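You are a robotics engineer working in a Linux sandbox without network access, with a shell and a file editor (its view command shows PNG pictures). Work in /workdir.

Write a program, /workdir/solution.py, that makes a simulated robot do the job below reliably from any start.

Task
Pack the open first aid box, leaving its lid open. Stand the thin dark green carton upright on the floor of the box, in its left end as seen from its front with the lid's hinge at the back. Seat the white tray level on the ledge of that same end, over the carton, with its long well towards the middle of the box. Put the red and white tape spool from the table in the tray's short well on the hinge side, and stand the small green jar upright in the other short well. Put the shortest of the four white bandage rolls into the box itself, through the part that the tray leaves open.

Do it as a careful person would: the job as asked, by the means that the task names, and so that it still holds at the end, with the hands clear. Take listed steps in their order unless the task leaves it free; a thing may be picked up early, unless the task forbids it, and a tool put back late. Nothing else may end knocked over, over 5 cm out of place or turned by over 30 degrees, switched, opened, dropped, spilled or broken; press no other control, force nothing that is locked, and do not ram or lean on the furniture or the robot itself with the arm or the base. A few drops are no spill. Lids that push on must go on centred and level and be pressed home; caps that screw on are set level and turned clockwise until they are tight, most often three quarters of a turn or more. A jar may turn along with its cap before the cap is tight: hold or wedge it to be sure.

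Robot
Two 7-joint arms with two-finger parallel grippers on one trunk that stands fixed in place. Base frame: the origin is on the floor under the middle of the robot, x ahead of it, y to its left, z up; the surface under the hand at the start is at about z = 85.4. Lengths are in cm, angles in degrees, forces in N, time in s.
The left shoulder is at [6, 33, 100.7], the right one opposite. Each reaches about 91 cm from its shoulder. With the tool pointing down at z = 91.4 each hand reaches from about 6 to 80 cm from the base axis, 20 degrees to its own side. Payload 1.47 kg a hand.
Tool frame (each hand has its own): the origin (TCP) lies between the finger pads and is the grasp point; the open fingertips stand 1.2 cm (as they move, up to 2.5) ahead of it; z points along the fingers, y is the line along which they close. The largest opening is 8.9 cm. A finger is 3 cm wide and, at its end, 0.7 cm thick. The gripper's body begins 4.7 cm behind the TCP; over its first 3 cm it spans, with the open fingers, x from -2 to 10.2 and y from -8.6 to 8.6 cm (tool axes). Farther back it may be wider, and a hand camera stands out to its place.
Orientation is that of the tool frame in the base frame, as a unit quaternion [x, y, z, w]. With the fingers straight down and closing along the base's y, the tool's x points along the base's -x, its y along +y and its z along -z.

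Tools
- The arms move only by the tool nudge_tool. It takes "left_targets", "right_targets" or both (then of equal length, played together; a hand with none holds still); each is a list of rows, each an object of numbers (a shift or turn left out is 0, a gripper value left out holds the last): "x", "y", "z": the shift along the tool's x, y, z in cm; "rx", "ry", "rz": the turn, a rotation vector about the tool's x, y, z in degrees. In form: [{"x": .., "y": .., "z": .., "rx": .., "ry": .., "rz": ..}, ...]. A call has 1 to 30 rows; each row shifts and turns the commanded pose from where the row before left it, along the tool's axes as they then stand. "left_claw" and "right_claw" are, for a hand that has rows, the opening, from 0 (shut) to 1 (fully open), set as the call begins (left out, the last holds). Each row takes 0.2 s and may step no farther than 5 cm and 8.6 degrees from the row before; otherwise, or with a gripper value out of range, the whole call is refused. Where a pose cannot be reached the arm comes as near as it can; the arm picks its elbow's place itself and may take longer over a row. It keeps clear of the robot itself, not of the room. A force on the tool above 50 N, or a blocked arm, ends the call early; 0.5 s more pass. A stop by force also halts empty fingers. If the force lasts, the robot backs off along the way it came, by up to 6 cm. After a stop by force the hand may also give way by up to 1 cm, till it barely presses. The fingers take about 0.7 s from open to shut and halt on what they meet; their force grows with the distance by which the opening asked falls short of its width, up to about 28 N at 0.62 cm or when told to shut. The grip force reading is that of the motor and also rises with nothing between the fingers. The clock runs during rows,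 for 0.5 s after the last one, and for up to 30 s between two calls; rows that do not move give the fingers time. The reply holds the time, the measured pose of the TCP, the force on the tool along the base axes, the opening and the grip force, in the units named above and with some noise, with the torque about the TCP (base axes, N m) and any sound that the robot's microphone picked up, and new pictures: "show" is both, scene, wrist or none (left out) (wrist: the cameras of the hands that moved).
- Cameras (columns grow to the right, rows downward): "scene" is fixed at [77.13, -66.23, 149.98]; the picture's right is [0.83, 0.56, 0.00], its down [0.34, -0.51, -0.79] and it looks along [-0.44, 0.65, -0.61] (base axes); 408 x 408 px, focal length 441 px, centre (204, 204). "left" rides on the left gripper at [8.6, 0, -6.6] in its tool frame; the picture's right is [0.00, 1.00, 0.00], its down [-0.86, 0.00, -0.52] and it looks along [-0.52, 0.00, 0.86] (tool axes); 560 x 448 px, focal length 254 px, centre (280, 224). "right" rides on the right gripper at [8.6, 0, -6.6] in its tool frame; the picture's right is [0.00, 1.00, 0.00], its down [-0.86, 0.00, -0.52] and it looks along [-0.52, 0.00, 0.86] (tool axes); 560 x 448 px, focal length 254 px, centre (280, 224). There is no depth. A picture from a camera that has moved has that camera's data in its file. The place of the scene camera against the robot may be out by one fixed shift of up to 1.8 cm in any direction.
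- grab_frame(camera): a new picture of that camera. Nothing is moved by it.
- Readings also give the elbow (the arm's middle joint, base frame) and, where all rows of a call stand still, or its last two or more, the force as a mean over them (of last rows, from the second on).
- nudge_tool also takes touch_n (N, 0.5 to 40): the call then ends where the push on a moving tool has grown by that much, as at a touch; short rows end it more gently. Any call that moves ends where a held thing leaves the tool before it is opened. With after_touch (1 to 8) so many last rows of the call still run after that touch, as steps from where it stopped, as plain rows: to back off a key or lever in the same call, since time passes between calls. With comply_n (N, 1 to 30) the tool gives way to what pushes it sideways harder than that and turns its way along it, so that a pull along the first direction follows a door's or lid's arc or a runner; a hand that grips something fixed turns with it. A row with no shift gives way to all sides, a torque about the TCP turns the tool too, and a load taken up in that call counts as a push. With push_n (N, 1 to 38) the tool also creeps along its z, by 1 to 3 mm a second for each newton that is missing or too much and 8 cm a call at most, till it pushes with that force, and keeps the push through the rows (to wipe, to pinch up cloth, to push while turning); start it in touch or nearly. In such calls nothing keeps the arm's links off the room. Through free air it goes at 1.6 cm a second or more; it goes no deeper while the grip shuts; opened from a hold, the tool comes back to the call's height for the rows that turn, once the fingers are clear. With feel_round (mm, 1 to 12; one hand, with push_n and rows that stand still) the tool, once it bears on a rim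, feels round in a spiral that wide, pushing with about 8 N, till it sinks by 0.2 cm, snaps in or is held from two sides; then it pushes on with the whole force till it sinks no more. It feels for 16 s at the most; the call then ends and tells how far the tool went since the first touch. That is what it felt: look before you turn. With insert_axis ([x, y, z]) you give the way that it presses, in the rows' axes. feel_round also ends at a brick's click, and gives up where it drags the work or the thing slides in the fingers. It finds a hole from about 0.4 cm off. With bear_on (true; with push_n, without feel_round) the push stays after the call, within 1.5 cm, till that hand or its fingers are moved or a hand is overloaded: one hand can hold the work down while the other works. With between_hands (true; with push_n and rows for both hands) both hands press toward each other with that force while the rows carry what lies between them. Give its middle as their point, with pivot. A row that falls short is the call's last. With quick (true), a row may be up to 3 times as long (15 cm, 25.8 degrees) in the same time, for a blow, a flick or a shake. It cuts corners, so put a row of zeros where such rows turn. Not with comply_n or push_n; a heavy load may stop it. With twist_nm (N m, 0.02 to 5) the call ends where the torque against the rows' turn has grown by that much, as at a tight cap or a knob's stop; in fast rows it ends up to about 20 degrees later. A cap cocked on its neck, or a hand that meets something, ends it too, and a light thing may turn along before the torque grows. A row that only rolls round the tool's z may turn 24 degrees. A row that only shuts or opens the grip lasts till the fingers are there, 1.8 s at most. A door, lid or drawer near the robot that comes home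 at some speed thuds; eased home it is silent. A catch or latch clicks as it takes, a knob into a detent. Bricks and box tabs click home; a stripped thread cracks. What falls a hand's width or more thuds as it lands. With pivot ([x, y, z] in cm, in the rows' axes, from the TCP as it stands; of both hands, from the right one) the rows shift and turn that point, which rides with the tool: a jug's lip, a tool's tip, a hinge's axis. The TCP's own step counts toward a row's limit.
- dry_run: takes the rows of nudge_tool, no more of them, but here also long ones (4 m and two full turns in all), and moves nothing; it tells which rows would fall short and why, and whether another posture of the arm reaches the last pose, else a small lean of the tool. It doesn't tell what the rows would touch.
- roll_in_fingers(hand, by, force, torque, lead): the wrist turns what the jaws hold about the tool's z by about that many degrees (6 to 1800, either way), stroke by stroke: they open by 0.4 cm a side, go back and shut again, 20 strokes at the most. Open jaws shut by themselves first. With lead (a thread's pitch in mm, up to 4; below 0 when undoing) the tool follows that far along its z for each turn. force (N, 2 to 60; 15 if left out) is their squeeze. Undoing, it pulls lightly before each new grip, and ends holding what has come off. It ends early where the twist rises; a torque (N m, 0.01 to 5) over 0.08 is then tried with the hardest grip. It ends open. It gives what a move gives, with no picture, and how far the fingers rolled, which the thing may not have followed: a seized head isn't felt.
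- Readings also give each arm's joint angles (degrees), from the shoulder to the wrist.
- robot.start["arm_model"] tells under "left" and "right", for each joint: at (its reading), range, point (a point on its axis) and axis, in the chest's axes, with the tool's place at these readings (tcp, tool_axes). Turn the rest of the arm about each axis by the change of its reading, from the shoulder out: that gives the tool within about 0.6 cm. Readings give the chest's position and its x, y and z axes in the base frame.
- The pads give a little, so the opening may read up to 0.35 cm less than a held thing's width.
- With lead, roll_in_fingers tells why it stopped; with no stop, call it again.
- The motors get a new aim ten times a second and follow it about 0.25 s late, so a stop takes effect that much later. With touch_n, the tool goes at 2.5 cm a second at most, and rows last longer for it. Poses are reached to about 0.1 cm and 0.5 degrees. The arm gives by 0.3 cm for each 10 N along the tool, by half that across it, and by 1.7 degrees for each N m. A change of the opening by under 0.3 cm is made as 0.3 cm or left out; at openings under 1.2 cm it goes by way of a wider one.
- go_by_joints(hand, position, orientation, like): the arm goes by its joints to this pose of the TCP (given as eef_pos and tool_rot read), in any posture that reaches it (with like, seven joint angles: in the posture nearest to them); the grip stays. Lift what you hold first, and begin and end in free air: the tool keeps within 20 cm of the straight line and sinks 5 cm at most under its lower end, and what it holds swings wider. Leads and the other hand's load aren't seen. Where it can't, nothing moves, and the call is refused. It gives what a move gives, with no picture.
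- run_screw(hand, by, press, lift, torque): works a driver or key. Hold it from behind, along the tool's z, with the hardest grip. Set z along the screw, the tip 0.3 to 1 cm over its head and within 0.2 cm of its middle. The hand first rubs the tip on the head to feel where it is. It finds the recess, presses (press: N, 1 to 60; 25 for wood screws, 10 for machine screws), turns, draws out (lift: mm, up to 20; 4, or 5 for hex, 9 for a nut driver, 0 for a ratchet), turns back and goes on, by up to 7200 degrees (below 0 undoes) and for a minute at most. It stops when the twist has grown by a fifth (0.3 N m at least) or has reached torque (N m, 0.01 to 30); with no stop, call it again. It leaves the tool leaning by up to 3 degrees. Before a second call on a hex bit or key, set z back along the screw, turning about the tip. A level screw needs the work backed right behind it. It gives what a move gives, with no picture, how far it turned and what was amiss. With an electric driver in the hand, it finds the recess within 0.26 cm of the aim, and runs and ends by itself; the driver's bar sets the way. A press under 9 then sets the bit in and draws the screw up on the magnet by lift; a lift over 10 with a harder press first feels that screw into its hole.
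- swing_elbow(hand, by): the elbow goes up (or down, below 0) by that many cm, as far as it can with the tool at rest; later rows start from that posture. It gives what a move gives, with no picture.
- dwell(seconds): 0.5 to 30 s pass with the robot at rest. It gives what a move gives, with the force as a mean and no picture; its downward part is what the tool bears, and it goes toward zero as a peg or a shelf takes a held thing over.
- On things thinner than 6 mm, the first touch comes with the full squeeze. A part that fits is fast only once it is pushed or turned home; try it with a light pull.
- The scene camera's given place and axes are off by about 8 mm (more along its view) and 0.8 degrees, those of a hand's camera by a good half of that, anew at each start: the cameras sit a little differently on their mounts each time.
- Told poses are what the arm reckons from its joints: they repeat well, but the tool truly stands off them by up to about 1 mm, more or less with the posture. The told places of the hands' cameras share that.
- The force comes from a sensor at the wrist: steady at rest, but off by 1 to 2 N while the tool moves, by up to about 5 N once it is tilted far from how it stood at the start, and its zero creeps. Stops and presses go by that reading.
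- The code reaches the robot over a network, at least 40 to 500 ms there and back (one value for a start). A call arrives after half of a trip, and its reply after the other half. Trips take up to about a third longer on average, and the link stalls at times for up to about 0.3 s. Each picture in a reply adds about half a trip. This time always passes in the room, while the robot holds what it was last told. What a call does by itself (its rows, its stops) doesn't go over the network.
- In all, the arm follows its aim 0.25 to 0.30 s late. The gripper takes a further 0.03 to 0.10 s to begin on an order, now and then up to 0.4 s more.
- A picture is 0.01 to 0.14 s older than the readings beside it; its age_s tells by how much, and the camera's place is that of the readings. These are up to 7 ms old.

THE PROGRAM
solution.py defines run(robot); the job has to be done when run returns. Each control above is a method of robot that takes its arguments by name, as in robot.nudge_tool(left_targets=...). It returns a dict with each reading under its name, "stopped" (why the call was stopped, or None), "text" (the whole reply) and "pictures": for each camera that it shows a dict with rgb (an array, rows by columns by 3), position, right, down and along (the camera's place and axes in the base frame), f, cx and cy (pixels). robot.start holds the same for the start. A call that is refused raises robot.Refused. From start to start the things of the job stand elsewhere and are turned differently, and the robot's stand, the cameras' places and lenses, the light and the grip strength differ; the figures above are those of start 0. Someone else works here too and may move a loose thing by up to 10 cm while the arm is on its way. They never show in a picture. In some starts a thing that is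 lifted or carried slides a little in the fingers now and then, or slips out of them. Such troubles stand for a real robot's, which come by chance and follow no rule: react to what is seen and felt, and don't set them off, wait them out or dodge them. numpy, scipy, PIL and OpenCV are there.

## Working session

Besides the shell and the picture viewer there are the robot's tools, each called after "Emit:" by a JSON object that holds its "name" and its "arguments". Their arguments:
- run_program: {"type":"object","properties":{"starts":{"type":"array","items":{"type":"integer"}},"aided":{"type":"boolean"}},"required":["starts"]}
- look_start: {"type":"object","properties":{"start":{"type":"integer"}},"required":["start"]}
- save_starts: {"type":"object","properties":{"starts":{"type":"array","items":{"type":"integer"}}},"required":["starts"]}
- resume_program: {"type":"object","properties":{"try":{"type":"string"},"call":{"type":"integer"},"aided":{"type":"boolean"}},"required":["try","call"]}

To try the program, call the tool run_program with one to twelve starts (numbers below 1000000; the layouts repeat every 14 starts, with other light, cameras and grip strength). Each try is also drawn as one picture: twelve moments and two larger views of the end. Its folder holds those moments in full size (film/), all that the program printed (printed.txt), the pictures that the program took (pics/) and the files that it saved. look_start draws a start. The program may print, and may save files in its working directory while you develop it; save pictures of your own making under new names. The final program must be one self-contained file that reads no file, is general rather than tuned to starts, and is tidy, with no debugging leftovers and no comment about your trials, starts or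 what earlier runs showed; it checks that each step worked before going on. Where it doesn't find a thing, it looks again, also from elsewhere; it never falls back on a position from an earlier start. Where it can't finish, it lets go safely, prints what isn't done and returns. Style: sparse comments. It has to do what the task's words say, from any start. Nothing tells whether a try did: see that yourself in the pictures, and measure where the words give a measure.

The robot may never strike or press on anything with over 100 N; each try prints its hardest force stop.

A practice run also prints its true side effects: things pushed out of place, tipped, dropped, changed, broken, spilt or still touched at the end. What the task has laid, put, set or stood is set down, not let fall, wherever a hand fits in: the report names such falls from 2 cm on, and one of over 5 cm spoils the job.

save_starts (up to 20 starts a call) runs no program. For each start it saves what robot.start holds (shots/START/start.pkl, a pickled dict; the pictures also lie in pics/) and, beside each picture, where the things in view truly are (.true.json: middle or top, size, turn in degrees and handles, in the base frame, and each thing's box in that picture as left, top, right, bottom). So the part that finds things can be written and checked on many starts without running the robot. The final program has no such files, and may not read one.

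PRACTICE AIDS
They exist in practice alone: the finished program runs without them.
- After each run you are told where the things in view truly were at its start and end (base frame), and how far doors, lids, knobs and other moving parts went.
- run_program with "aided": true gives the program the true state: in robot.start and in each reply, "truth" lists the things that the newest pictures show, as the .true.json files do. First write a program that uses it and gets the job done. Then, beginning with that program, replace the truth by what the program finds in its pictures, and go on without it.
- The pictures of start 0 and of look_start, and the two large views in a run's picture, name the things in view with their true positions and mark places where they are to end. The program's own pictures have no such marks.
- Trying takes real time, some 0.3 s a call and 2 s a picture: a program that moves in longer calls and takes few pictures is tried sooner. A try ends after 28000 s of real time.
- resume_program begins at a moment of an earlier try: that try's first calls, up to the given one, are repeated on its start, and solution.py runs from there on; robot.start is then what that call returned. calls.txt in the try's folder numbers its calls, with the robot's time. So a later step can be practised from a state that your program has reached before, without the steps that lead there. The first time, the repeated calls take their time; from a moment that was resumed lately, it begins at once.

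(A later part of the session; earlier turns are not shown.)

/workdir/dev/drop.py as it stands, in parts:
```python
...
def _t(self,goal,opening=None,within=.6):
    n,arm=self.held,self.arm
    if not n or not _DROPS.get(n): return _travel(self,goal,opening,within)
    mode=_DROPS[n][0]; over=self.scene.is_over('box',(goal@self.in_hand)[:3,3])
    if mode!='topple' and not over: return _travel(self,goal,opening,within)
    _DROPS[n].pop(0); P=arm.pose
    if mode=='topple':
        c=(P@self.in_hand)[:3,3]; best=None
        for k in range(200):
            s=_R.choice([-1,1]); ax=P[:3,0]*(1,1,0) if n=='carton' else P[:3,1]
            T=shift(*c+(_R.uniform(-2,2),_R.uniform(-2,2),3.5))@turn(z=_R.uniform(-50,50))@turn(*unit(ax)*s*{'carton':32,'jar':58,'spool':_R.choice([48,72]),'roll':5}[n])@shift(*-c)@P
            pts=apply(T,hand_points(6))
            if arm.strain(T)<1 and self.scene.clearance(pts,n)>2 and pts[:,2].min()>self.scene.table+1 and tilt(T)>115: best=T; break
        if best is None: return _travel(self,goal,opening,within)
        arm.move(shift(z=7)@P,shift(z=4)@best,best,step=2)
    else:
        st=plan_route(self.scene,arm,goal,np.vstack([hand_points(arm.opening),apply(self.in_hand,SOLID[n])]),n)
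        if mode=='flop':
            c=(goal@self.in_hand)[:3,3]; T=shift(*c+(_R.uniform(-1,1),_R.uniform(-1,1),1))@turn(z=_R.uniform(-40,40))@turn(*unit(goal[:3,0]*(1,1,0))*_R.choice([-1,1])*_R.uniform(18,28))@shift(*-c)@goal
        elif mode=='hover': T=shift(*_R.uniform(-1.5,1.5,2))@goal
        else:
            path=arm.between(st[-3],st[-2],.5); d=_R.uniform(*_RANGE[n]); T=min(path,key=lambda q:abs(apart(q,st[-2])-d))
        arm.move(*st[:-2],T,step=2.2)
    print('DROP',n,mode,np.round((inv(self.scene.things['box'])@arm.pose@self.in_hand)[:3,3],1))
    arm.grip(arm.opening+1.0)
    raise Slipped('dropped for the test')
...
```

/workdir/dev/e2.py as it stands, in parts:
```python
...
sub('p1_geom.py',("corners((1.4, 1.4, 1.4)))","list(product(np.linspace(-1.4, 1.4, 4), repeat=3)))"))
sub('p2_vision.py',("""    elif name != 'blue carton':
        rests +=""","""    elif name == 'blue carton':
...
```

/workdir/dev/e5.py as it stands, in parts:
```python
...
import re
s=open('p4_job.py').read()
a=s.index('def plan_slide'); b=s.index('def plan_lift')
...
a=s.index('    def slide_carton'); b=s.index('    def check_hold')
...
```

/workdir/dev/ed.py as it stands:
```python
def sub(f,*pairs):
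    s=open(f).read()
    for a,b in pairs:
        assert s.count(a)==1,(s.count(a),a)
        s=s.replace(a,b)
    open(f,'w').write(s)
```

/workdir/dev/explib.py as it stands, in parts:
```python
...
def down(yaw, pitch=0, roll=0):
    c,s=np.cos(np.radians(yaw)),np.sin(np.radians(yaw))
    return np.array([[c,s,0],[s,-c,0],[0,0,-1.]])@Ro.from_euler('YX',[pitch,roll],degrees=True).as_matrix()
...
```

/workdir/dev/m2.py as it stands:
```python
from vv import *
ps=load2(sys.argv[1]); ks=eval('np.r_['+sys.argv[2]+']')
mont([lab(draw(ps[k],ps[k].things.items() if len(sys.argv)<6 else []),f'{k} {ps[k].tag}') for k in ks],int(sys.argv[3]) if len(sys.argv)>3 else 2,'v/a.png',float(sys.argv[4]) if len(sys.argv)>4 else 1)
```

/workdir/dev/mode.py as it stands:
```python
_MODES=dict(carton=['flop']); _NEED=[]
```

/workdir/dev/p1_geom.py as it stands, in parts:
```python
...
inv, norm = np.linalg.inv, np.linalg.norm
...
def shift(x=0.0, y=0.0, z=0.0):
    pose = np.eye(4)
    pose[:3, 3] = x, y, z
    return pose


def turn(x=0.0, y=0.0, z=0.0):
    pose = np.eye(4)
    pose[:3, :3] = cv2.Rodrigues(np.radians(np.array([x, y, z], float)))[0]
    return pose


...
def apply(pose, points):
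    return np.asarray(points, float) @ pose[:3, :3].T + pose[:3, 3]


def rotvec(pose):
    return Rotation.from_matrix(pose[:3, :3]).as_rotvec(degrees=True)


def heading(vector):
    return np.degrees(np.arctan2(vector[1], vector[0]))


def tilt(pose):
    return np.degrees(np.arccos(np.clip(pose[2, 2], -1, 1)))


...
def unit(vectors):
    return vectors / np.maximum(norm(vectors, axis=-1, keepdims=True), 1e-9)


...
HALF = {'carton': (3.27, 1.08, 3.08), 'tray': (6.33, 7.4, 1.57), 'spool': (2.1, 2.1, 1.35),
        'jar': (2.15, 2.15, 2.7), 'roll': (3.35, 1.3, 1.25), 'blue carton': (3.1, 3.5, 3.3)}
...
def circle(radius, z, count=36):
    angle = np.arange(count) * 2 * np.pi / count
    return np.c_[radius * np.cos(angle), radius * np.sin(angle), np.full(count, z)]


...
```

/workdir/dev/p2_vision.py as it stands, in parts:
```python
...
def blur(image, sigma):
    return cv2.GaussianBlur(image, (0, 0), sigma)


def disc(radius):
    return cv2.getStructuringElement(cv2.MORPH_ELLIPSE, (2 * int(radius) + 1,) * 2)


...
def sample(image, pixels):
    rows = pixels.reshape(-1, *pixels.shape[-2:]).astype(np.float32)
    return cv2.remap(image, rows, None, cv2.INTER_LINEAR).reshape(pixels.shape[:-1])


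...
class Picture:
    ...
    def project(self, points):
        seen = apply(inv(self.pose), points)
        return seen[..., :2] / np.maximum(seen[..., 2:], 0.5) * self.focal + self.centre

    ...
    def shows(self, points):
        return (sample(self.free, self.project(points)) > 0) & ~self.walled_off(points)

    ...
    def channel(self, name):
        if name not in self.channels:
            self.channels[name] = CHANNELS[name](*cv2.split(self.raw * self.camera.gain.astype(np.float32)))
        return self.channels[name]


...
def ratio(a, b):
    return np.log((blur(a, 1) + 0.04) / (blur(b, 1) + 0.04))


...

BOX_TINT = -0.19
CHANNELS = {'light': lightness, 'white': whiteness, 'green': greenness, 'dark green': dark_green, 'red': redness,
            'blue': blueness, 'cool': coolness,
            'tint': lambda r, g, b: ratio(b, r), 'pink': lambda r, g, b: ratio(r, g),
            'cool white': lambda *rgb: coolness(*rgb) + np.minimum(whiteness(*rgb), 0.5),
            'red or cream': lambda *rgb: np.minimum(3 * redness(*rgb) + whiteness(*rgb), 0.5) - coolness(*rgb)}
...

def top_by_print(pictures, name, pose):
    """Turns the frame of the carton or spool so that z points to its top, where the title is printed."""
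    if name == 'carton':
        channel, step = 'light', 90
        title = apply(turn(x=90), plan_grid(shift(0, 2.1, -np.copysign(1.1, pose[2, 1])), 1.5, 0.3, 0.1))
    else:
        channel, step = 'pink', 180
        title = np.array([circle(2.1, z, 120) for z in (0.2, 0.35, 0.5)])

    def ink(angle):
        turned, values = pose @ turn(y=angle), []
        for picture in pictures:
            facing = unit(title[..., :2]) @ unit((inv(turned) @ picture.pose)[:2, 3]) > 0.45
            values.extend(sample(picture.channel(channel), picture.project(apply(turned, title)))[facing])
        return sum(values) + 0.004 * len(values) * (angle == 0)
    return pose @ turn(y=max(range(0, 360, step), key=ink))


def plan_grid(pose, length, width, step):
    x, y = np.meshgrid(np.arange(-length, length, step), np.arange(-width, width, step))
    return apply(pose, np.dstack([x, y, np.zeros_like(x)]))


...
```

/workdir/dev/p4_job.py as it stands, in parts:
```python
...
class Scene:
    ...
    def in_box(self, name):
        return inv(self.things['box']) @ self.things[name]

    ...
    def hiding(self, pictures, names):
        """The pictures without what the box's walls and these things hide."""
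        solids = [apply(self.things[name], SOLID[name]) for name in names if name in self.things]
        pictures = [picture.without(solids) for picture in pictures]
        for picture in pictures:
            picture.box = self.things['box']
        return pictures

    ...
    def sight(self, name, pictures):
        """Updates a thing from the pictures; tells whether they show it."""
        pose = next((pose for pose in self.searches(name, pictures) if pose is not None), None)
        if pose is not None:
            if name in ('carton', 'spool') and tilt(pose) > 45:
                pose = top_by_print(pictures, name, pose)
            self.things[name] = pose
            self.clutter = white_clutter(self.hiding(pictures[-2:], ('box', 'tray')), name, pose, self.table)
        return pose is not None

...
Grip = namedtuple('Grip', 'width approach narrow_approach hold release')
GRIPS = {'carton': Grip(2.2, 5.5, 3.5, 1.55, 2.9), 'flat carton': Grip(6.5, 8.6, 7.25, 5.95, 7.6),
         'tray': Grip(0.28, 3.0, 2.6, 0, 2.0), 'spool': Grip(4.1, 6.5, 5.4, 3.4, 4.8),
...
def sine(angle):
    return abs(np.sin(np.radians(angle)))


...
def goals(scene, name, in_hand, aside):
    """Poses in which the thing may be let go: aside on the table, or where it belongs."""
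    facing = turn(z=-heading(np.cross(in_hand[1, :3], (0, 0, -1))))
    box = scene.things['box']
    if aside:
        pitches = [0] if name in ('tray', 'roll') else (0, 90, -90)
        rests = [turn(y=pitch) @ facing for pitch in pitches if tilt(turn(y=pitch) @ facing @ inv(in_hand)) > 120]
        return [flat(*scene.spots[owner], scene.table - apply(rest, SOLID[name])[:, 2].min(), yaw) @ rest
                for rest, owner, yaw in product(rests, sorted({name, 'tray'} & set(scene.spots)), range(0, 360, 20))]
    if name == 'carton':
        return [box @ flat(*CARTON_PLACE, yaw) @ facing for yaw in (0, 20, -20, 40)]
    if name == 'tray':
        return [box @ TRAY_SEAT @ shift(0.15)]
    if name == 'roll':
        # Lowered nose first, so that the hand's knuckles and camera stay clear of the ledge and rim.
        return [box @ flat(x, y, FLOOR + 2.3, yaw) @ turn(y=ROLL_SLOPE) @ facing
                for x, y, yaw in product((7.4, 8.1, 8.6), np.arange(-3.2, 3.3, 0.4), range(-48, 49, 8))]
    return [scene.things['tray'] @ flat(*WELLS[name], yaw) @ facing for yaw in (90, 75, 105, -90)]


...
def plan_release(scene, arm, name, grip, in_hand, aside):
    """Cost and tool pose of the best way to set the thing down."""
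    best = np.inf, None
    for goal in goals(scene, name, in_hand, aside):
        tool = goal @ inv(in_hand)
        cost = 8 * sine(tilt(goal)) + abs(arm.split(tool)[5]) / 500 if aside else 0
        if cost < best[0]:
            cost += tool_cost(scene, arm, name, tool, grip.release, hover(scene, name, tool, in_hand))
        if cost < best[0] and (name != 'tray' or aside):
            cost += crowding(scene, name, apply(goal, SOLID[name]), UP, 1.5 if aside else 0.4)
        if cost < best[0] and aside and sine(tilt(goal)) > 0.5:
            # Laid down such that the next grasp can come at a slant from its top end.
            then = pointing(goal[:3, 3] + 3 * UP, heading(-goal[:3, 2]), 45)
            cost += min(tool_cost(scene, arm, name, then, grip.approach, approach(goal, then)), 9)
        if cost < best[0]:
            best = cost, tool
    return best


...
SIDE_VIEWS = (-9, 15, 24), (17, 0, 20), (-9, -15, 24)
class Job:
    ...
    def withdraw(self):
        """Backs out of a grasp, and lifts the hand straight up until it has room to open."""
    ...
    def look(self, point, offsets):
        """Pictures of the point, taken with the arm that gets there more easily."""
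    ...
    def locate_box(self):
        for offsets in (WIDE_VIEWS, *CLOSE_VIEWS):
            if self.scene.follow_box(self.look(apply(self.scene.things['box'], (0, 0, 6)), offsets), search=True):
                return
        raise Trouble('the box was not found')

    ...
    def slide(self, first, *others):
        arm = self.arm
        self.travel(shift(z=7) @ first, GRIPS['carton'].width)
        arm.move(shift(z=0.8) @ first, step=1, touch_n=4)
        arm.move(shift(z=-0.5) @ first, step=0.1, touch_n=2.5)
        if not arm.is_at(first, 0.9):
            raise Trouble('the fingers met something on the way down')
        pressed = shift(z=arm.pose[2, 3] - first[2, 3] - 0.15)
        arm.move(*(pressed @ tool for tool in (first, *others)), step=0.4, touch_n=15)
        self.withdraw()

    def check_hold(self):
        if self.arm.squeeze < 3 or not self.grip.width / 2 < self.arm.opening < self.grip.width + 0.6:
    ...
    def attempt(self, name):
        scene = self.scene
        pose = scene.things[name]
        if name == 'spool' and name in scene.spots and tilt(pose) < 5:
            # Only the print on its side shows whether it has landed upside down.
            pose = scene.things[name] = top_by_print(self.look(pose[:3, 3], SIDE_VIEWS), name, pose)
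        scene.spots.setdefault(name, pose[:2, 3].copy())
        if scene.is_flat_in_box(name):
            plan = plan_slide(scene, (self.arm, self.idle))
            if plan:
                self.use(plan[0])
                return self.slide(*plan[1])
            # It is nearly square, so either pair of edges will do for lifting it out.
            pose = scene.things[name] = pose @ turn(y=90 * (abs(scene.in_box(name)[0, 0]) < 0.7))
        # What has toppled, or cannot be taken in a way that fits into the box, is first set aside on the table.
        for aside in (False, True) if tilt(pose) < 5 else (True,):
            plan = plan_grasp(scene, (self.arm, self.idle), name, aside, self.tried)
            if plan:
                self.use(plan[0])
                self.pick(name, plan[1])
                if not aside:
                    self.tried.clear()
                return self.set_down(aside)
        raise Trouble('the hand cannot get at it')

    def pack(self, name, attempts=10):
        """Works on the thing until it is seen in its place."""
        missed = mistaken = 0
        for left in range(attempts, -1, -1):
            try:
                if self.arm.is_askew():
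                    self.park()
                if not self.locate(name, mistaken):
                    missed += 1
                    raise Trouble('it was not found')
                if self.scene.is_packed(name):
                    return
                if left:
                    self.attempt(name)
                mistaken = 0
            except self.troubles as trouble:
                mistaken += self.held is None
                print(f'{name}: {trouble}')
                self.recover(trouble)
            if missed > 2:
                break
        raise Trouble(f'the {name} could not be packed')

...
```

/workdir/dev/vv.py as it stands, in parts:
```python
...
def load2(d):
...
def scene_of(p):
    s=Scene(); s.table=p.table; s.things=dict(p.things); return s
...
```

```bash
cd /workdir/runs; cat > ../dev/l.sh <<'E'
grep -v "print p\|follow\|go_above\|review\|let go" /workdir/runs/$1/dbg.txt | sed -n "$2p" | sed 's/stopped in row//; s/ hand): the forc.\?.\? / /' | cut -c1-130
E
for s in 60 62 68; do echo == $s; sh ../dev/l.sh 020_start$s 6,$([ $s = 68 ] && echo 11 || echo 20); done; cd ../dev; python3 m2.py 020_start68 14,15,19,20 2 1
```

```text
== 60
[93s p16 cpu1.0] sight ('carton', 2, '[56.0, 12.24, 85.44] yaw 128.1 tilt 90.0')
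   STOP  11 (left None [57.28, 13.9, 89.42] yaw 51.8 tilt 160.1 [0.0, 0.2, 0.2] [-0.1, 0.0, 0.7] [-0.02, 0.02, -0.01]
[122s p18 cpu1.0] sight ('carton', 2, '[52.38, 10.22, 85.44] yaw -158.7 tilt 90.0')
   STOP  11 (left None [54.2, 10.7, 89.28] yaw -38.6 tilt 170.1 [0.2, -0.2, 0.3] [0.5, -0.2, 1.0] [0.02, 0.06, -0.03]
[145s p20 cpu1.2] sight ('carton', 2, '[51.77, 10.44, 85.44] yaw -85.1 tilt 90.0')
   STOP  11 (right None [52.54, 11.89, 89.4] yaw 132.3 tilt 159.9 [0.4, 0.4, 0.4] [-0.2, 0.0, 1.1] [-0.02, -0.03, 0.0]
[179s p22 cpu1.0] sight ('carton', 2, '[51.43, 11.31, 85.44] yaw 72.0 tilt 90.0')
   STOP  12 (right None [50.97, 10.23, 89.41] yaw 131.1 tilt 159.9 [0.1, 0.0, 0.4] [0.0, -0.1, 1.2] [-0.02, -0.02, 0.0]
[209s p24 cpu1.1] sight ('carton', 2, '[51.39, 11.38, 85.44] yaw 84.5 tilt 90.0')
[224s p26 cpu0.2] pick ('carton', 'right', '[50.94, 11.31, 87.06] yaw 170.5 tilt 176.4', 6.67, 18.7)
   STOP  11 (right carton [34.28, 20.57, 86.96] yaw 75.6 tilt 178.3 [-0.1, 0.1, -0.4] [0.0, 0.0, 0.4] [0.0, 0.0, -0.01]
[243s p28 cpu0.4] sight ('carton', 2, '[34.17, 20.18, 85.14] yaw -103.5 tilt 90.0')
[260s p30 cpu0.2] pick ('carton', 'left', '[33.88, 20.25, 86.61] yaw -13.5 tilt 180.0', 6.17, 3.8)
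   STOP  11 (left carton [34.27, 20.78, 86.63] yaw -99.8 tilt 179.6 [-0.2, -0.2, -0.2] [0.0, -0.1, 0.3] [0.04, -0.02, -0.01]
[278s p32 cpu0.3] sight ('carton', 2, '[34.17, 20.2, 85.14] yaw -100.8 tilt 90.0')
== 62
[103s p16 cpu1.2] sight ('carton', 2, '[58.74, 9.56, 86.0] yaw -171.9 tilt 90.0')
   STOP  10 (left None [60.59, 10.05, 90.0] yaw 59.8 tilt 160.0 [-0.1, -0.1, 0.4] [-0.5, -0.2, 1.2] [0.02, 0.01, 0.02]
[130s p18 cpu1.3] sight ('carton', 2, '[57.31, 6.17, 86.0] yaw 178.4 tilt 90.0')
[149s p20 cpu0.2] pick ('carton', 'left', '[56.18, 6.1, 87.62] yaw -177.6 tilt 176.4', 6.25, 6.2)
   STOP  12 (left carton [37.26, 17.38, 87.45] yaw -116.5 tilt 177.8 [-0.5, -0.2, -0.3] [-0.6, -0.2, -0.2] [0.02, -0.08, 0.01]
[170s p22 cpu0.2] sight ('carton', 2, '[37.74, 18.32, 85.7] yaw -116.4 tilt 90.0')
[199s p28 cpu0.3] sight ('carton', 2, '[47.01, 19.31, 85.7] yaw -113.7 tilt 90.0')
[220s p30 cpu0.2] pick ('carton', 'right', '[46.04, 19.25, 87.55] yaw 156.3 tilt 144.0', 6.51, 16.2)
   STOP  13 (right carton [37.43, 16.46, 88.56] yaw 80.2 tilt 126.1 [0.7, -0.2, -0.9] [0.9, -0.1, 0.3] [0.05, 0.0, 0.06]
[251s p32 cpu0.5] sight ('carton', 2, '[37.71, 18.37, 87.7] yaw -9.7 tilt 0.0')
[267s p34 cpu0.1] pick ('carton', 'left', '[37.71, 18.37, 90.52] yaw -9.7 tilt 180.0', 2.15, 16.8)
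   STOP  3 (left carton [59.82, 8.09, 92.2] yaw -110.1 tilt 179.8 [0.2, -0.4, 0.2] [0.1, -0.2, 1.0] [0.01, 0.01, 0.01]
   STOP  3 (left carton [59.77, 8.11, 92.2] yaw -110.1 tilt 179.8 [0.1, -0.2, 1.0] [-0.1, 0.1, 1.5] [0.02, 0.0, 0.01]
[293s p37 cpu1.5] sight ('carton', 2, '[59.75, 8.06, 88.0] yaw 69.9 tilt 0.0')
[300s p39 cpu0.8] sight ('tray', 2, '[38.13, 4.95, 86.19] yaw 177.0 tilt 0.0')
== 68
[94s p16 cpu1.3] sight ('carton', 2, '[62.05, -2.56, 88.7] yaw 156.2 tilt 0.0')
[105s p18 cpu0.2] pick ('carton', 'left', '[61.65, -2.38, 91.74] yaw -23.8 tilt 170.0', 2.16, 16.6)
   STOP  11 (left carton [63.7, 0.23, 91.84] yaw -55.9 tilt 170.1 [-0.2, 0.0, -0.5] [-0.1, 0.2, 0.4] [0.0, -0.02, 0.02]
[125s p21 cpu1.5] sight ('carton', 2, False)
[132s p23 cpu2.5] sight ('carton', 4, '[64.16, -0.36, 88.7] yaw -56.0 tilt 0.0')
[140s p25 cpu0.7] sight ('tray', 2, '[40.18, -8.97, 86.89] yaw -171.4 tilt 0.0')
```

View /workdir/dev/v/a.png

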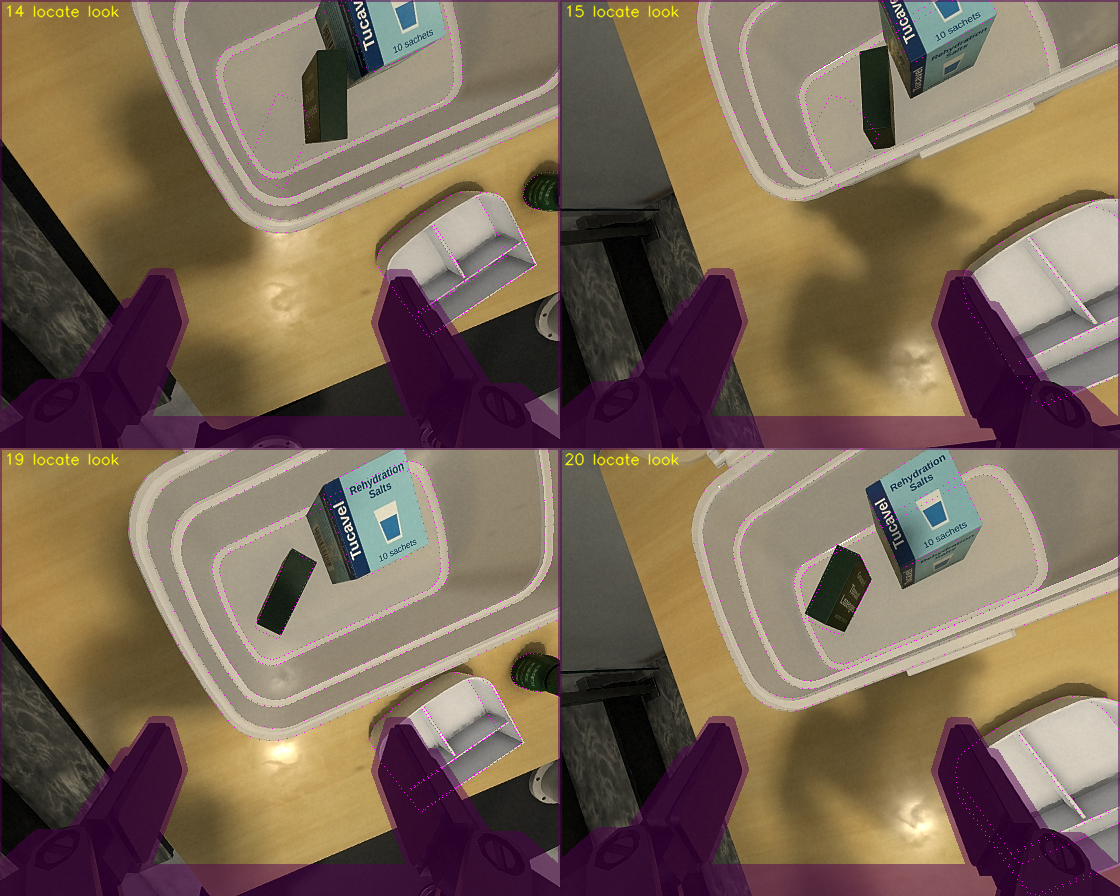

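```bash
cd /workdir/dev; cat > t36.py <<'E'
from vv import *
import glob
ims=[]
def face(p,T,F,a,b):
    g=plan_grid(T@F,a,b,.05); px=p.project(g).astype('f4')
    return cv2.remap(np.clip(p.raw*p.camera.gain*330,0,255).astype('u1'),px,None,cv2.INTER_CUBIC)[::-1]
for d in sorted(glob.glob('/workdir/runs/018_*'))[:9]+['/workdir/runs/020_start68','/workdir/runs/020_start60','/workdir/runs/020_start62']:
    ps=load2(d); import re
    ks=[int(k) for k in re.findall(r"p(\d+) \S+ sight \('carton', \d, '",open(d+'/dbg.txt').read())]
    row=[]
    for k in ([ks[0],ks[-1]] if '018' in d else ks[-4:-2] if '68' not in d else ks[-2:]):
        if k>=len(ps): k=ks[0]
        T=ps[k].things['carton']
        for p in ps[k-2:k]:
            e=(inv(T)@p.pose)[:3,3]
            top=face(p,T,shift(z=3.08) if e[2]>0 else turn(x=180)@shift(z=3.08),3.3,1.1)
            fr=face(p,T,turn(z=180*(e[1]>0))@turn(x=90)@shift(z=1.08),3.3,3.1)
            row.append(np.vstack([top,fr]))
    ims.append(np.hstack(row))
cv2.imwrite('v/a.png',np.hstack([np.vstack(ims[:6]),np.vstack(ims[6:])])[...,::-1])
E
python3 t36.py
```

```text
(no output)
```

View /workdir/dev/v/a.png

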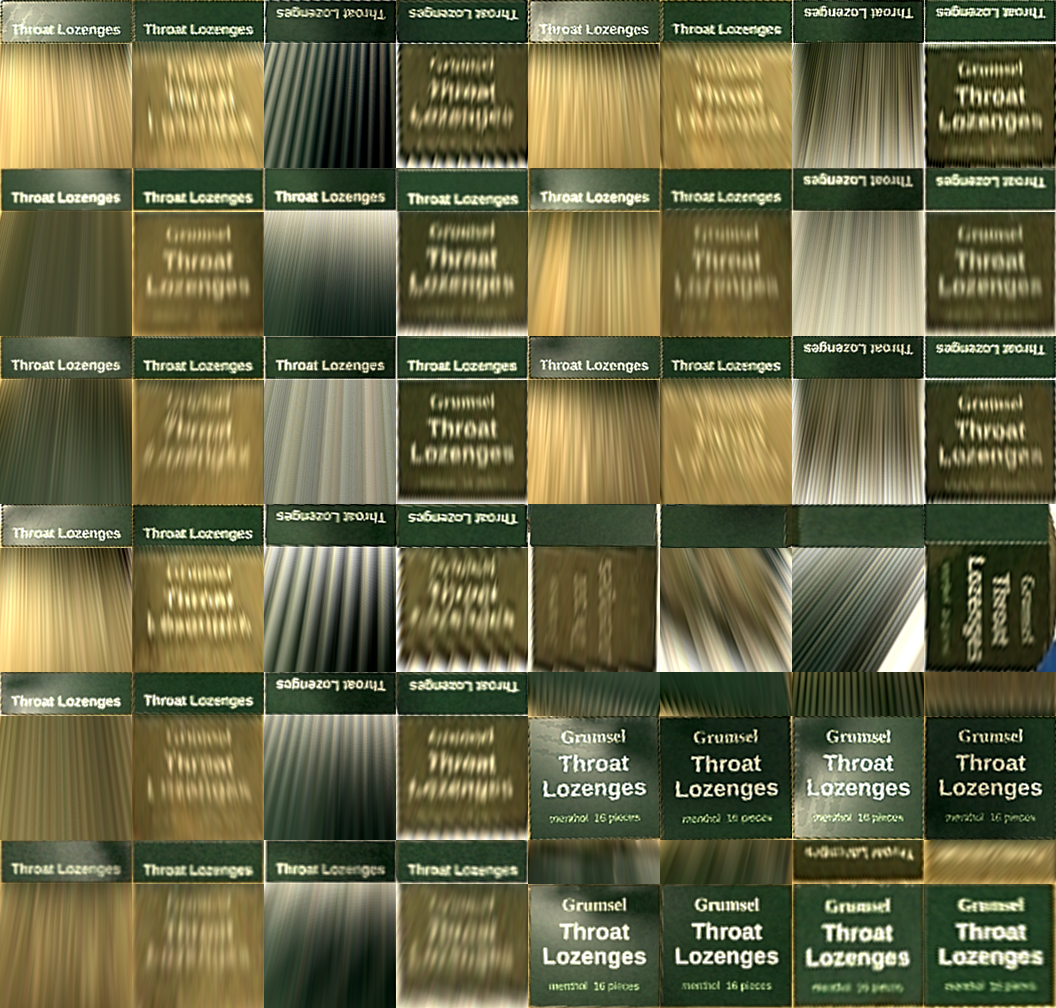

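```bash
cd /workdir/dev; cat > t37.py <<'E'
from vv import *
import glob,re
CHANNELS['print']=lambda r,g,b: cv2.morphologyEx(blur(g,.7),cv2.MORPH_TOPHAT,disc(4))
V={'top':[],'side':[],'bottom':[],'wide':[]}; M=[]
for d in sorted(glob.glob('/workdir/runs/01[1789]_*'))+glob.glob('/workdir/runs/020_*'):
    ps=load2(d)
    for k in [int(k) for k in re.findall(r"p(\d+) \S+ sight \('carton', \d, '",open(d+'/dbg.txt').read())][:6]:
        if k>=len(ps): continue
        T=ps[k].things['carton']
        if '020_start68' in d and k>12: T=T@turn(y=90)
        for p in ps[k-2:k]:
            if ps[k].tag!='pick follow' and tilt(T)>5 and '019_start68' not in d and '020_start68' not in d: continue
            p.box=p.things['box']
            for a in (0,90,180,270):
                F=T@turn(y=a)@shift(z=3.08 if a%180==0 else 3.27); e=unit((inv(F)@p.pose)[:3,3]); g=plan_grid(F,2.4,.7,.1)
                if e[2]>.35 and p.shows(g).all(): V[{0:'top',180:'bottom'}.get(a,'side')].append((sample(p.channel('print'),p.project(g)).mean(),e[2],d[-11:],k))
for n,v in V.items():
    v.sort(); print(n,len(v),[(round(float(a),3),round(float(b),2),c,k) for a,b,c,k in v[:5]+v[-5:]])
E
python3 t37.py
```

```text
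top 153 [(0.059, 0.6, '020_start62', 28), (0.065, 0.99, '011_start40', 37), (0.071, 1.0, '011_start29', 15), (0.072, 0.99, '018_start65', 10), (0.073, 0.99, '018_start60', 15), (0.128, 0.92, '018_start61', 10), (0.129, 0.93, '017_start55', 25), (0.129, 0.95, '018_start64', 14), (0.132, 0.93, '011_start39', 10), (0.14, 0.92, '011_start32', 10)]
side 5 [(0.001, 0.55, '020_start62', 28), (0.004, 0.9, '020_start68', 16), (0.006, 0.95, '020_start68', 16), (0.007, 0.79, '020_start68', 23), (0.008, 0.79, '020_start68', 23), (0.001, 0.55, '020_start62', 28), (0.004, 0.9, '020_start68', 16), (0.006, 0.95, '020_start68', 16), (0.007, 0.79, '020_start68', 23), (0.008, 0.79, '020_start68', 23)]
bottom 4 [(0.003, 0.51, '019_start68', 22), (0.003, 0.51, '019_start68', 36), (0.008, 0.39, '019_start68', 16), (0.011, 0.4, '019_start68', 30), (0.003, 0.51, '019_start68', 22), (0.003, 0.51, '019_start68', 36), (0.008, 0.39, '019_start68', 16), (0.011, 0.4, '019_start68', 30)]
wide 0 []
```

```bash
cd /workdir/dev; cat > e6.py <<'E'
from ed import sub
s=open('p2_vision.py').read()
a=s.index('def top_by_print'); b=s.index('def plan_grid')
s=s[:a]+'''def top_by_print(pictures, name, pose):
    """Turns the frame of the carton or spool so that z points to its top, where the title is printed."""
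    if name == 'carton':
        title = np.array([*product(np.arange(-2.4, 2.4, 0.1), np.arange(-0.7, 0.7, 0.1), [HALF[name][2]]),
                          *product(np.arange(-1.5, 1.5, 0.1), (1.1, -1.1), np.arange(1.8, 2.4, 0.1))])
        channel, step, normals = 'print', 90, np.trunc(title / HALF[name])
    else:
        title = np.vstack([circle(2.1, z, 120) for z in (0.2, 0.35, 0.5)])
        channel, step, normals = 'pink', 180, unit(title * (1, 1, 0))

    def ink(angle):
        turned, values = pose @ turn(y=angle), []
        for picture in pictures:
            points = apply(turned, title)
            seen = picture.shows(points) & (normals @ unit((inv(turned) @ picture.pose)[:3, 3]) > 0.3)
            values.extend(sample(picture.channel(channel), picture.project(points))[seen])
        return sum(values) + 0.004 * len(values) * (angle == 0)
    return pose @ turn(y=max(range(0, 360, step), key=ink))


'''+s[b:]
open('p2_vision.py','w').write(s)
sub('p2_vision.py',("""BOX_TINT = -0.19
""",'''def fine_print(r, g, b):
    """Below zero on a plain face."""
    return cv2.morphologyEx(blur(g, 0.7), cv2.MORPH_TOPHAT, disc(4)) - 0.025


BOX_TINT = -0.19
'''),("'cool': coolness,\n","'cool': coolness, 'print': fine_print,\n"))
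sub('p4_job.py',("""            if name in ('carton', 'spool') and tilt(pose) > 45:
                pose = top_by_print(pictures, name, pose)
""","""            if name == 'carton' or name == 'spool' and tilt(pose) > 45:
                pose = top_by_print(self.hiding(pictures, ()), name, pose)
"""),
("""        if name == 'spool' and name in scene.spots and tilt(pose) < 5:
            # Only the print on its side shows whether it has landed upside down.
            pose = scene.things[name] = top_by_print(self.look(pose[:3, 3], SIDE_VIEWS), name, pose)
""","""        if name in scene.spots and name == ('spool' if tilt(pose) < 5 else 'carton') and abs(pose[2, 1]) < 0.5:
            # Only the print on its side shows which way up it has landed.
            pictures = scene.hiding(self.look(pose[:3, 3], SIDE_VIEWS), ())
            pose = scene.things[name] = top_by_print(pictures, name, pose)
"""),
("(0, 90, -90)\n","(0, 90, -90, 180)\n"),
("8 * sine(tilt(goal))","tilt(goal) / 11"),("5.95, 7.6","5.87, 7.6"))
E
python3 e6.py; cat > t38.py <<'E'
from vv import *
import glob,re
n=0
for d in sorted(glob.glob('/workdir/runs/01[1-9]_*')+glob.glob('/workdir/runs/020_*')):
    if not os.path.exists(d+'/log2.pkl'): continue
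    ps=load2(d); txt=open(d+'/dbg.txt').read()
    ev=[(int(k),nm,int(c)) for k,nm,c in re.findall(r"p(\d+) \S+ sight \('(carton|spool)', (\d), '",txt)]+[(int(k),nm,3) for k,nm in re.findall(r"print p(\d+) (spool) 3",txt)]
    for k,nm,c in ev:
        if k>=len(ps): continue
        T=ps[k].things[nm]
        if nm=='spool' and c!=3 and not 45<tilt(T)<135: continue
        s=scene_of(ps[k]); r=top_by_print(s.hiding(ps[k-c:k],()),nm,T@turn(y=180)); n+=1
        a=round(norm(rotvec(inv(T)@r)))
        if a: print(d[-11:],k,nm,c,'tilt',round(tilt(T)),'differs',a)
print(n)
ps=load2('020_start60')
for k in (16,18,20,22,24): s=scene_of(ps[k]); print(s.things['box'][:2,3],round(heading(s.things['box'][:3,0]),1),s.in_box('carton')[:2,3],round((heading(s.in_box('carton')[:3,0])+45)%90-45))
E
python3 t38.py
```

```text
011_start39 42 spool 2 tilt 90 differs 180
011_start39 48 spool 2 tilt 90 differs 180
014_start45 42 spool 4 tilt 90 differs 180
014_start45 49 spool 4 tilt 90 differs 180
014_start45 56 spool 4 tilt 90 differs 180
014_start45 63 spool 4 tilt 90 differs 180
014_start45 70 spool 4 tilt 90 differs 180
014_start45 78 spool 4 tilt 90 differs 180
014_start45 85 spool 4 tilt 90 differs 180
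014_start45 92 spool 4 tilt 90 differs 180
014_start45 132 spool 4 tilt 90 differs 180
014_start45 139 spool 4 tilt 90 differs 180
014_start45 146 spool 4 tilt 90 differs 180
014_start45 153 spool 4 tilt 90 differs 180
014_start45 160 spool 4 tilt 90 differs 180
014_start45 167 spool 4 tilt 90 differs 180
014_start45 174 spool 4 tilt 90 differs 180
014_start45 181 spool 4 tilt 90 differs 180
014_start45 188 spool 4 tilt 90 differs 180
014_start49 38 spool 4 tilt 90 differs 180
014_start49 42 spool 2 tilt 90 differs 180
014_start51 47 spool 4 tilt 90 differs 180
017_start56 39 spool 3 tilt 0 differs 180
018_start70 22 carton 4 tilt 90 differs 180
018_start70 26 carton 2 tilt 90 differs 180
018_start70 36 carton 4 tilt 90 differs 180
019_start60 16 carton 2 tilt 90 differs 90
019_start60 18 carton 2 tilt 90 differs 180
019_start60 20 carton 2 tilt 90 differs 90
019_start60 22 carton 2 tilt 90 differs 90
019_start60 26 carton 2 tilt 90 differs 90
019_start60 28 carton 2 tilt 90 differs 90
019_start61 18 carton 2 tilt 90 differs 180
019_start63 16 carton 2 tilt 90 differs 90
019_start63 22 carton 2 tilt 90 differs 90
019_start63 24 carton 2 tilt 90 differs 90
019_start63 26 carton 2 tilt 90 differs 90
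019_start63 30 carton 2 tilt 90 differs 90
019_start68 16 carton 2 tilt 90 differs 90
019_start68 22 carton 4 tilt 90 differs 90
019_start68 26 carton 2 tilt 90 differs 90
019_start68 30 carton 2 tilt 90 differs 90
019_start68 36 carton 4 tilt 90 differs 90
019_start68 40 carton 2 tilt 90 differs 90
019_start68 44 carton 2 tilt 90 differs 90
019_start68 50 carton 4 tilt 90 differs 90
019_start68 54 carton 2 tilt 90 differs 90
020_start60 18 carton 2 tilt 90 differs 90
020_start60 20 carton 2 tilt 90 differs 180
020_start60 28 carton 2 tilt 90 differs 90
020_start62 18 carton 2 tilt 90 differs 90
020_start68 16 carton 2 tilt 0 differs 180
020_start68 23 carton 4 tilt 0 differs 90
254
[54.85  6.43] -83.4 [-5.63  1.82] 32
[54.85  6.43] -83.4 [-4.05 -2.01] 15
[53.61  6.74] -92.8 [-3.61 -2.02] 8
[53.67  6.98] -94.0 [-4.16 -2.53] -14
[53.69  6.97] -93.9 [-4.24 -2.59] -2
```

```bash
cd /workdir/dev; cat > t39.py <<'E'
from vv import *
import glob,re
def face(p,T,F,a,b):
    g=plan_grid(T@F,a,b,.08); px=p.project(g).astype('f4')
    return cv2.remap(np.clip(p.raw*p.camera.gain*330,0,255).astype('u1'),px,None,cv2.INTER_CUBIC)[::-1]
ims=[]
for d in sorted(glob.glob('/workdir/runs/01[1-9]_*')+glob.glob('/workdir/runs/020_*')):
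    if not os.path.exists(d+'/log2.pkl'): continue
    txt=open(d+'/dbg.txt').read()
    ev=[(int(k),int(c)) for k,c,t in re.findall(r"p(\d+) \S+ sight \('carton', (\d), '.*tilt (\d+)",txt) if int(t)>5 or '020_start68' in d]
    if not ev: continue
    ps=load2(d)
    for k,c in ev[:7]:
        if k>=len(ps): continue
        s=scene_of(ps[k]); T=top_by_print(s.hiding(ps[k-c:k],()),'carton',ps[k].things['carton']@turn(y=180))
        p=max(ps[k-c:k],key=lambda p:abs(unit((inv(T)@p.pose)[:3,3])[1])); e=(inv(T)@p.pose)[:3,3]
        ims.append(face(p,T,turn(z=180*(e[1]>0))@turn(x=90)@shift(z=1.08),3.3,3.1))
ims+=[ims[0]*0]*(-len(ims)%12)
cv2.imwrite('v/a.png',np.vstack([np.hstack(ims[i:i+12]) for i in range(0,len(ims),12)])[...,::-1])
import inspect
for d in sorted(glob.glob('/workdir/runs/01[6-8]_*')):
  txt=open(d+'/dbg.txt').read()
  for k in map(int,re.findall(r"print p(\d+) spool 3",txt)):
    ps=load2(d); T=ps[k].things['spool']; s=scene_of(ps[k]); title=np.vstack([circle(2.1, z, 120) for z in (0.2, 0.35, 0.5)]); N=unit(title*(1,1,0)); out=[]
    for th in (.3,.45):
      for a in (0,180):
        U=T@turn(y=a); v=[]
        for p in s.hiding(ps[k-3:k],()):
            P=apply(U,title); v+=list(sample(p.channel('pink'),p.project(P))[p.shows(P)&(N@unit((inv(U)@p.pose)[:3,3])>th)])
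        out.append((th,a,len(v),round(float(np.mean(v)),3)))
    print(d[-11:],k,round(tilt(T)),out)
E
python3 t39.py
```

```text
017_start53 39 0 [(0.3, 0, 357, 0.174), (0.3, 180, 357, 0.162), (0.45, 0, 249, 0.174), (0.45, 180, 249, 0.161)]
017_start54 55 0 [(0.3, 0, 351, 0.175), (0.3, 180, 351, 0.156), (0.45, 0, 237, 0.181), (0.45, 180, 237, 0.154)]
017_start55 43 0 [(0.3, 0, 357, 0.176), (0.3, 180, 357, 0.151), (0.45, 0, 252, 0.179), (0.45, 180, 252, 0.15)]
017_start56 39 0 [(0.3, 0, 354, 0.169), (0.3, 180, 354, 0.165), (0.45, 0, 240, 0.165), (0.45, 180, 240, 0.17)]
017_start56 47 0 [(0.3, 0, 354, 0.171), (0.3, 180, 354, 0.165), (0.45, 0, 234, 0.166), (0.45, 180, 234, 0.17)]
017_start56 62 180 [(0.3, 0, 249, 0.213), (0.3, 180, 249, 0.162), (0.45, 0, 177, 0.212), (0.45, 180, 177, 0.159)]
017_start56 75 0 [(0.3, 0, 246, 0.218), (0.3, 180, 246, 0.169), (0.45, 0, 183, 0.219), (0.45, 180, 183, 0.164)]
```

View /workdir/dev/v/a.png

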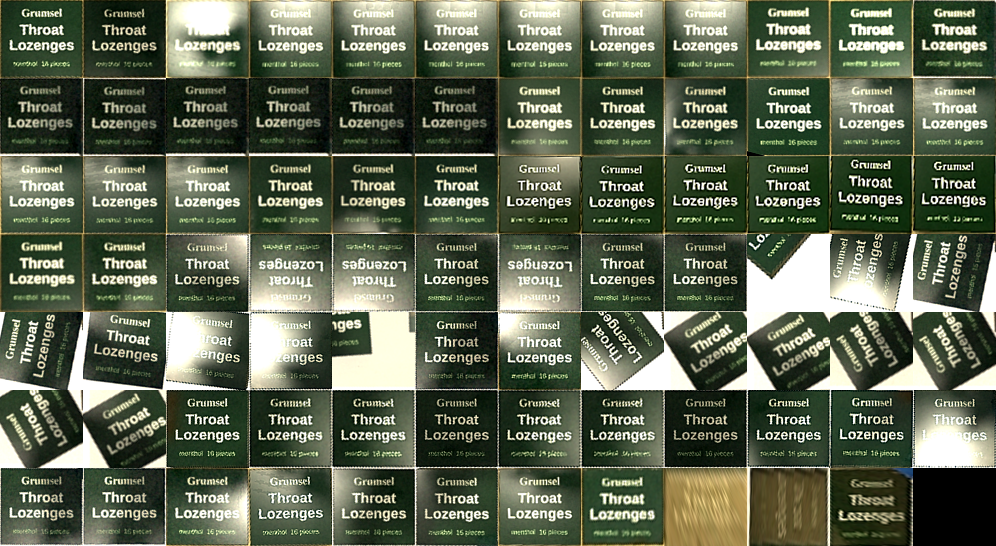

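```bash
cd /workdir/dev; cat > t40.py <<'E'
from vv import *
import glob,re
CHANNELS['pth']=lambda r,g,b: cv2.morphologyEx(ratio(r,g),cv2.MORPH_TOPHAT,disc(4))
CHANNELS['p2']=lambda r,g,b: ratio(r,g)-0.6*ratio(g,b)
CHANNELS['p3']=lambda r,g,b: ratio(r,g)-0.33*ratio(g,b)
ims=[]
for d in sorted(glob.glob('/workdir/runs/01[6-8]_*')):
  txt=open(d+'/dbg.txt').read(); ev=re.findall(r"print p(\d+) spool (\d)",txt)
  if ev: ps=load2(d)
  for k,c in ev:
    k,c=int(k),int(c)
    T=ps[k].things['spool']; s=scene_of(ps[k]); title=np.vstack([circle(2.1, z, 120) for z in (0.2, 0.35, 0.5)]); N=unit(title*(1,1,0)); out=[]
    for ch in ('pink','pth','p2','p3'):
      m=[]
      for a in (0,180):
        U=T@turn(y=a); v=[]
        for p in s.hiding(ps[k-c:k],()):
            P=apply(U,title); v+=list(sample(p.channel(ch),p.project(P))[p.shows(P)&(N@unit((inv(U)@p.pose)[:3,3])>.3)])
        m.append(np.mean(v))
      out.append((ch,round(float(m[0]-m[1]),3)))
    print(d[-11:],k,c,round(tilt(T)),out)
    g=apply(T,np.array([circle(2.1,z,160) for z in np.arange(1.4,-1.4,-.08)]))
    row=[cv2.remap(np.clip(p.raw*p.camera.gain*230,0,255).astype('u1'),p.project(g).astype('f4'),None,cv2.INTER_CUBIC)*(circle(1,0,160)@unit((inv(T)@p.pose)[:3,3])>.2)[None,:,None].astype('u1') for p in ps[k-c:k]]
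    ims.append(np.hstack(row+[row[0]*0]*(6-len(row))))
cv2.imwrite('v/a.png',np.vstack(ims)[:,:640,::-1])
E
python3 t40.py
```

```text
017_start53 39 3 0 [('pink', 0.012), ('pth', 0.011), ('p2', 0.019), ('p3', 0.016)]
017_start54 48 4 90 [('pink', 0.086), ('pth', 0.069), ('p2', 0.088), ('p3', 0.087)]
017_start54 55 3 0 [('pink', 0.018), ('pth', 0.02), ('p2', 0.027), ('p3', 0.023)]
017_start55 43 3 0 [('pink', 0.024), ('pth', 0.023), ('p2', 0.029), ('p3', 0.027)]
017_start56 39 3 0 [('pink', 0.003), ('pth', 0.008), ('p2', 0.03), ('p3', 0.018)]
017_start56 47 3 0 [('pink', 0.006), ('pth', 0.009), ('p2', 0.031), ('p3', 0.019)]
017_start56 62 3 180 [('pink', 0.051), ('pth', 0.046), ('p2', 0.039), ('p3', 0.044)]
017_start56 68 4 90 [('pink', 0.096), ('pth', 0.08), ('p2', 0.096), ('p3', 0.096)]
017_start56 75 3 0 [('pink', 0.049), ('pth', 0.046), ('p2', 0.052), ('p3', 0.051)]
```

View /workdir/dev/v/a.png

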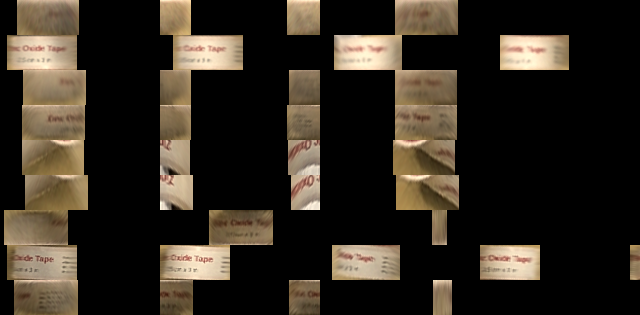

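```bash
cd /workdir/dev; python3 - <<'E'
from ed import sub
sub('p2_vision.py',("'pink': lambda r, g, b: ratio(r, g),","'pink': lambda r, g, b: ratio(r, g) - 0.6 * ratio(g, b),"))
sub('p4_job.py',("first[2, 3] - 0.15)","first[2, 3] - 0.1)"),("""step=0.4, touch_n=15)
        self.withdraw()
""","""step=0.4, touch_n=15)
        self.withdraw()
        self.locate_box()
"""),("attempts=10","attempts=12"))
sub('drop.py',("uniform(18,28)","uniform(24,34)"))
E
sh b.sh dbg.py drop.py mode.py
```

```text
(no output)
```

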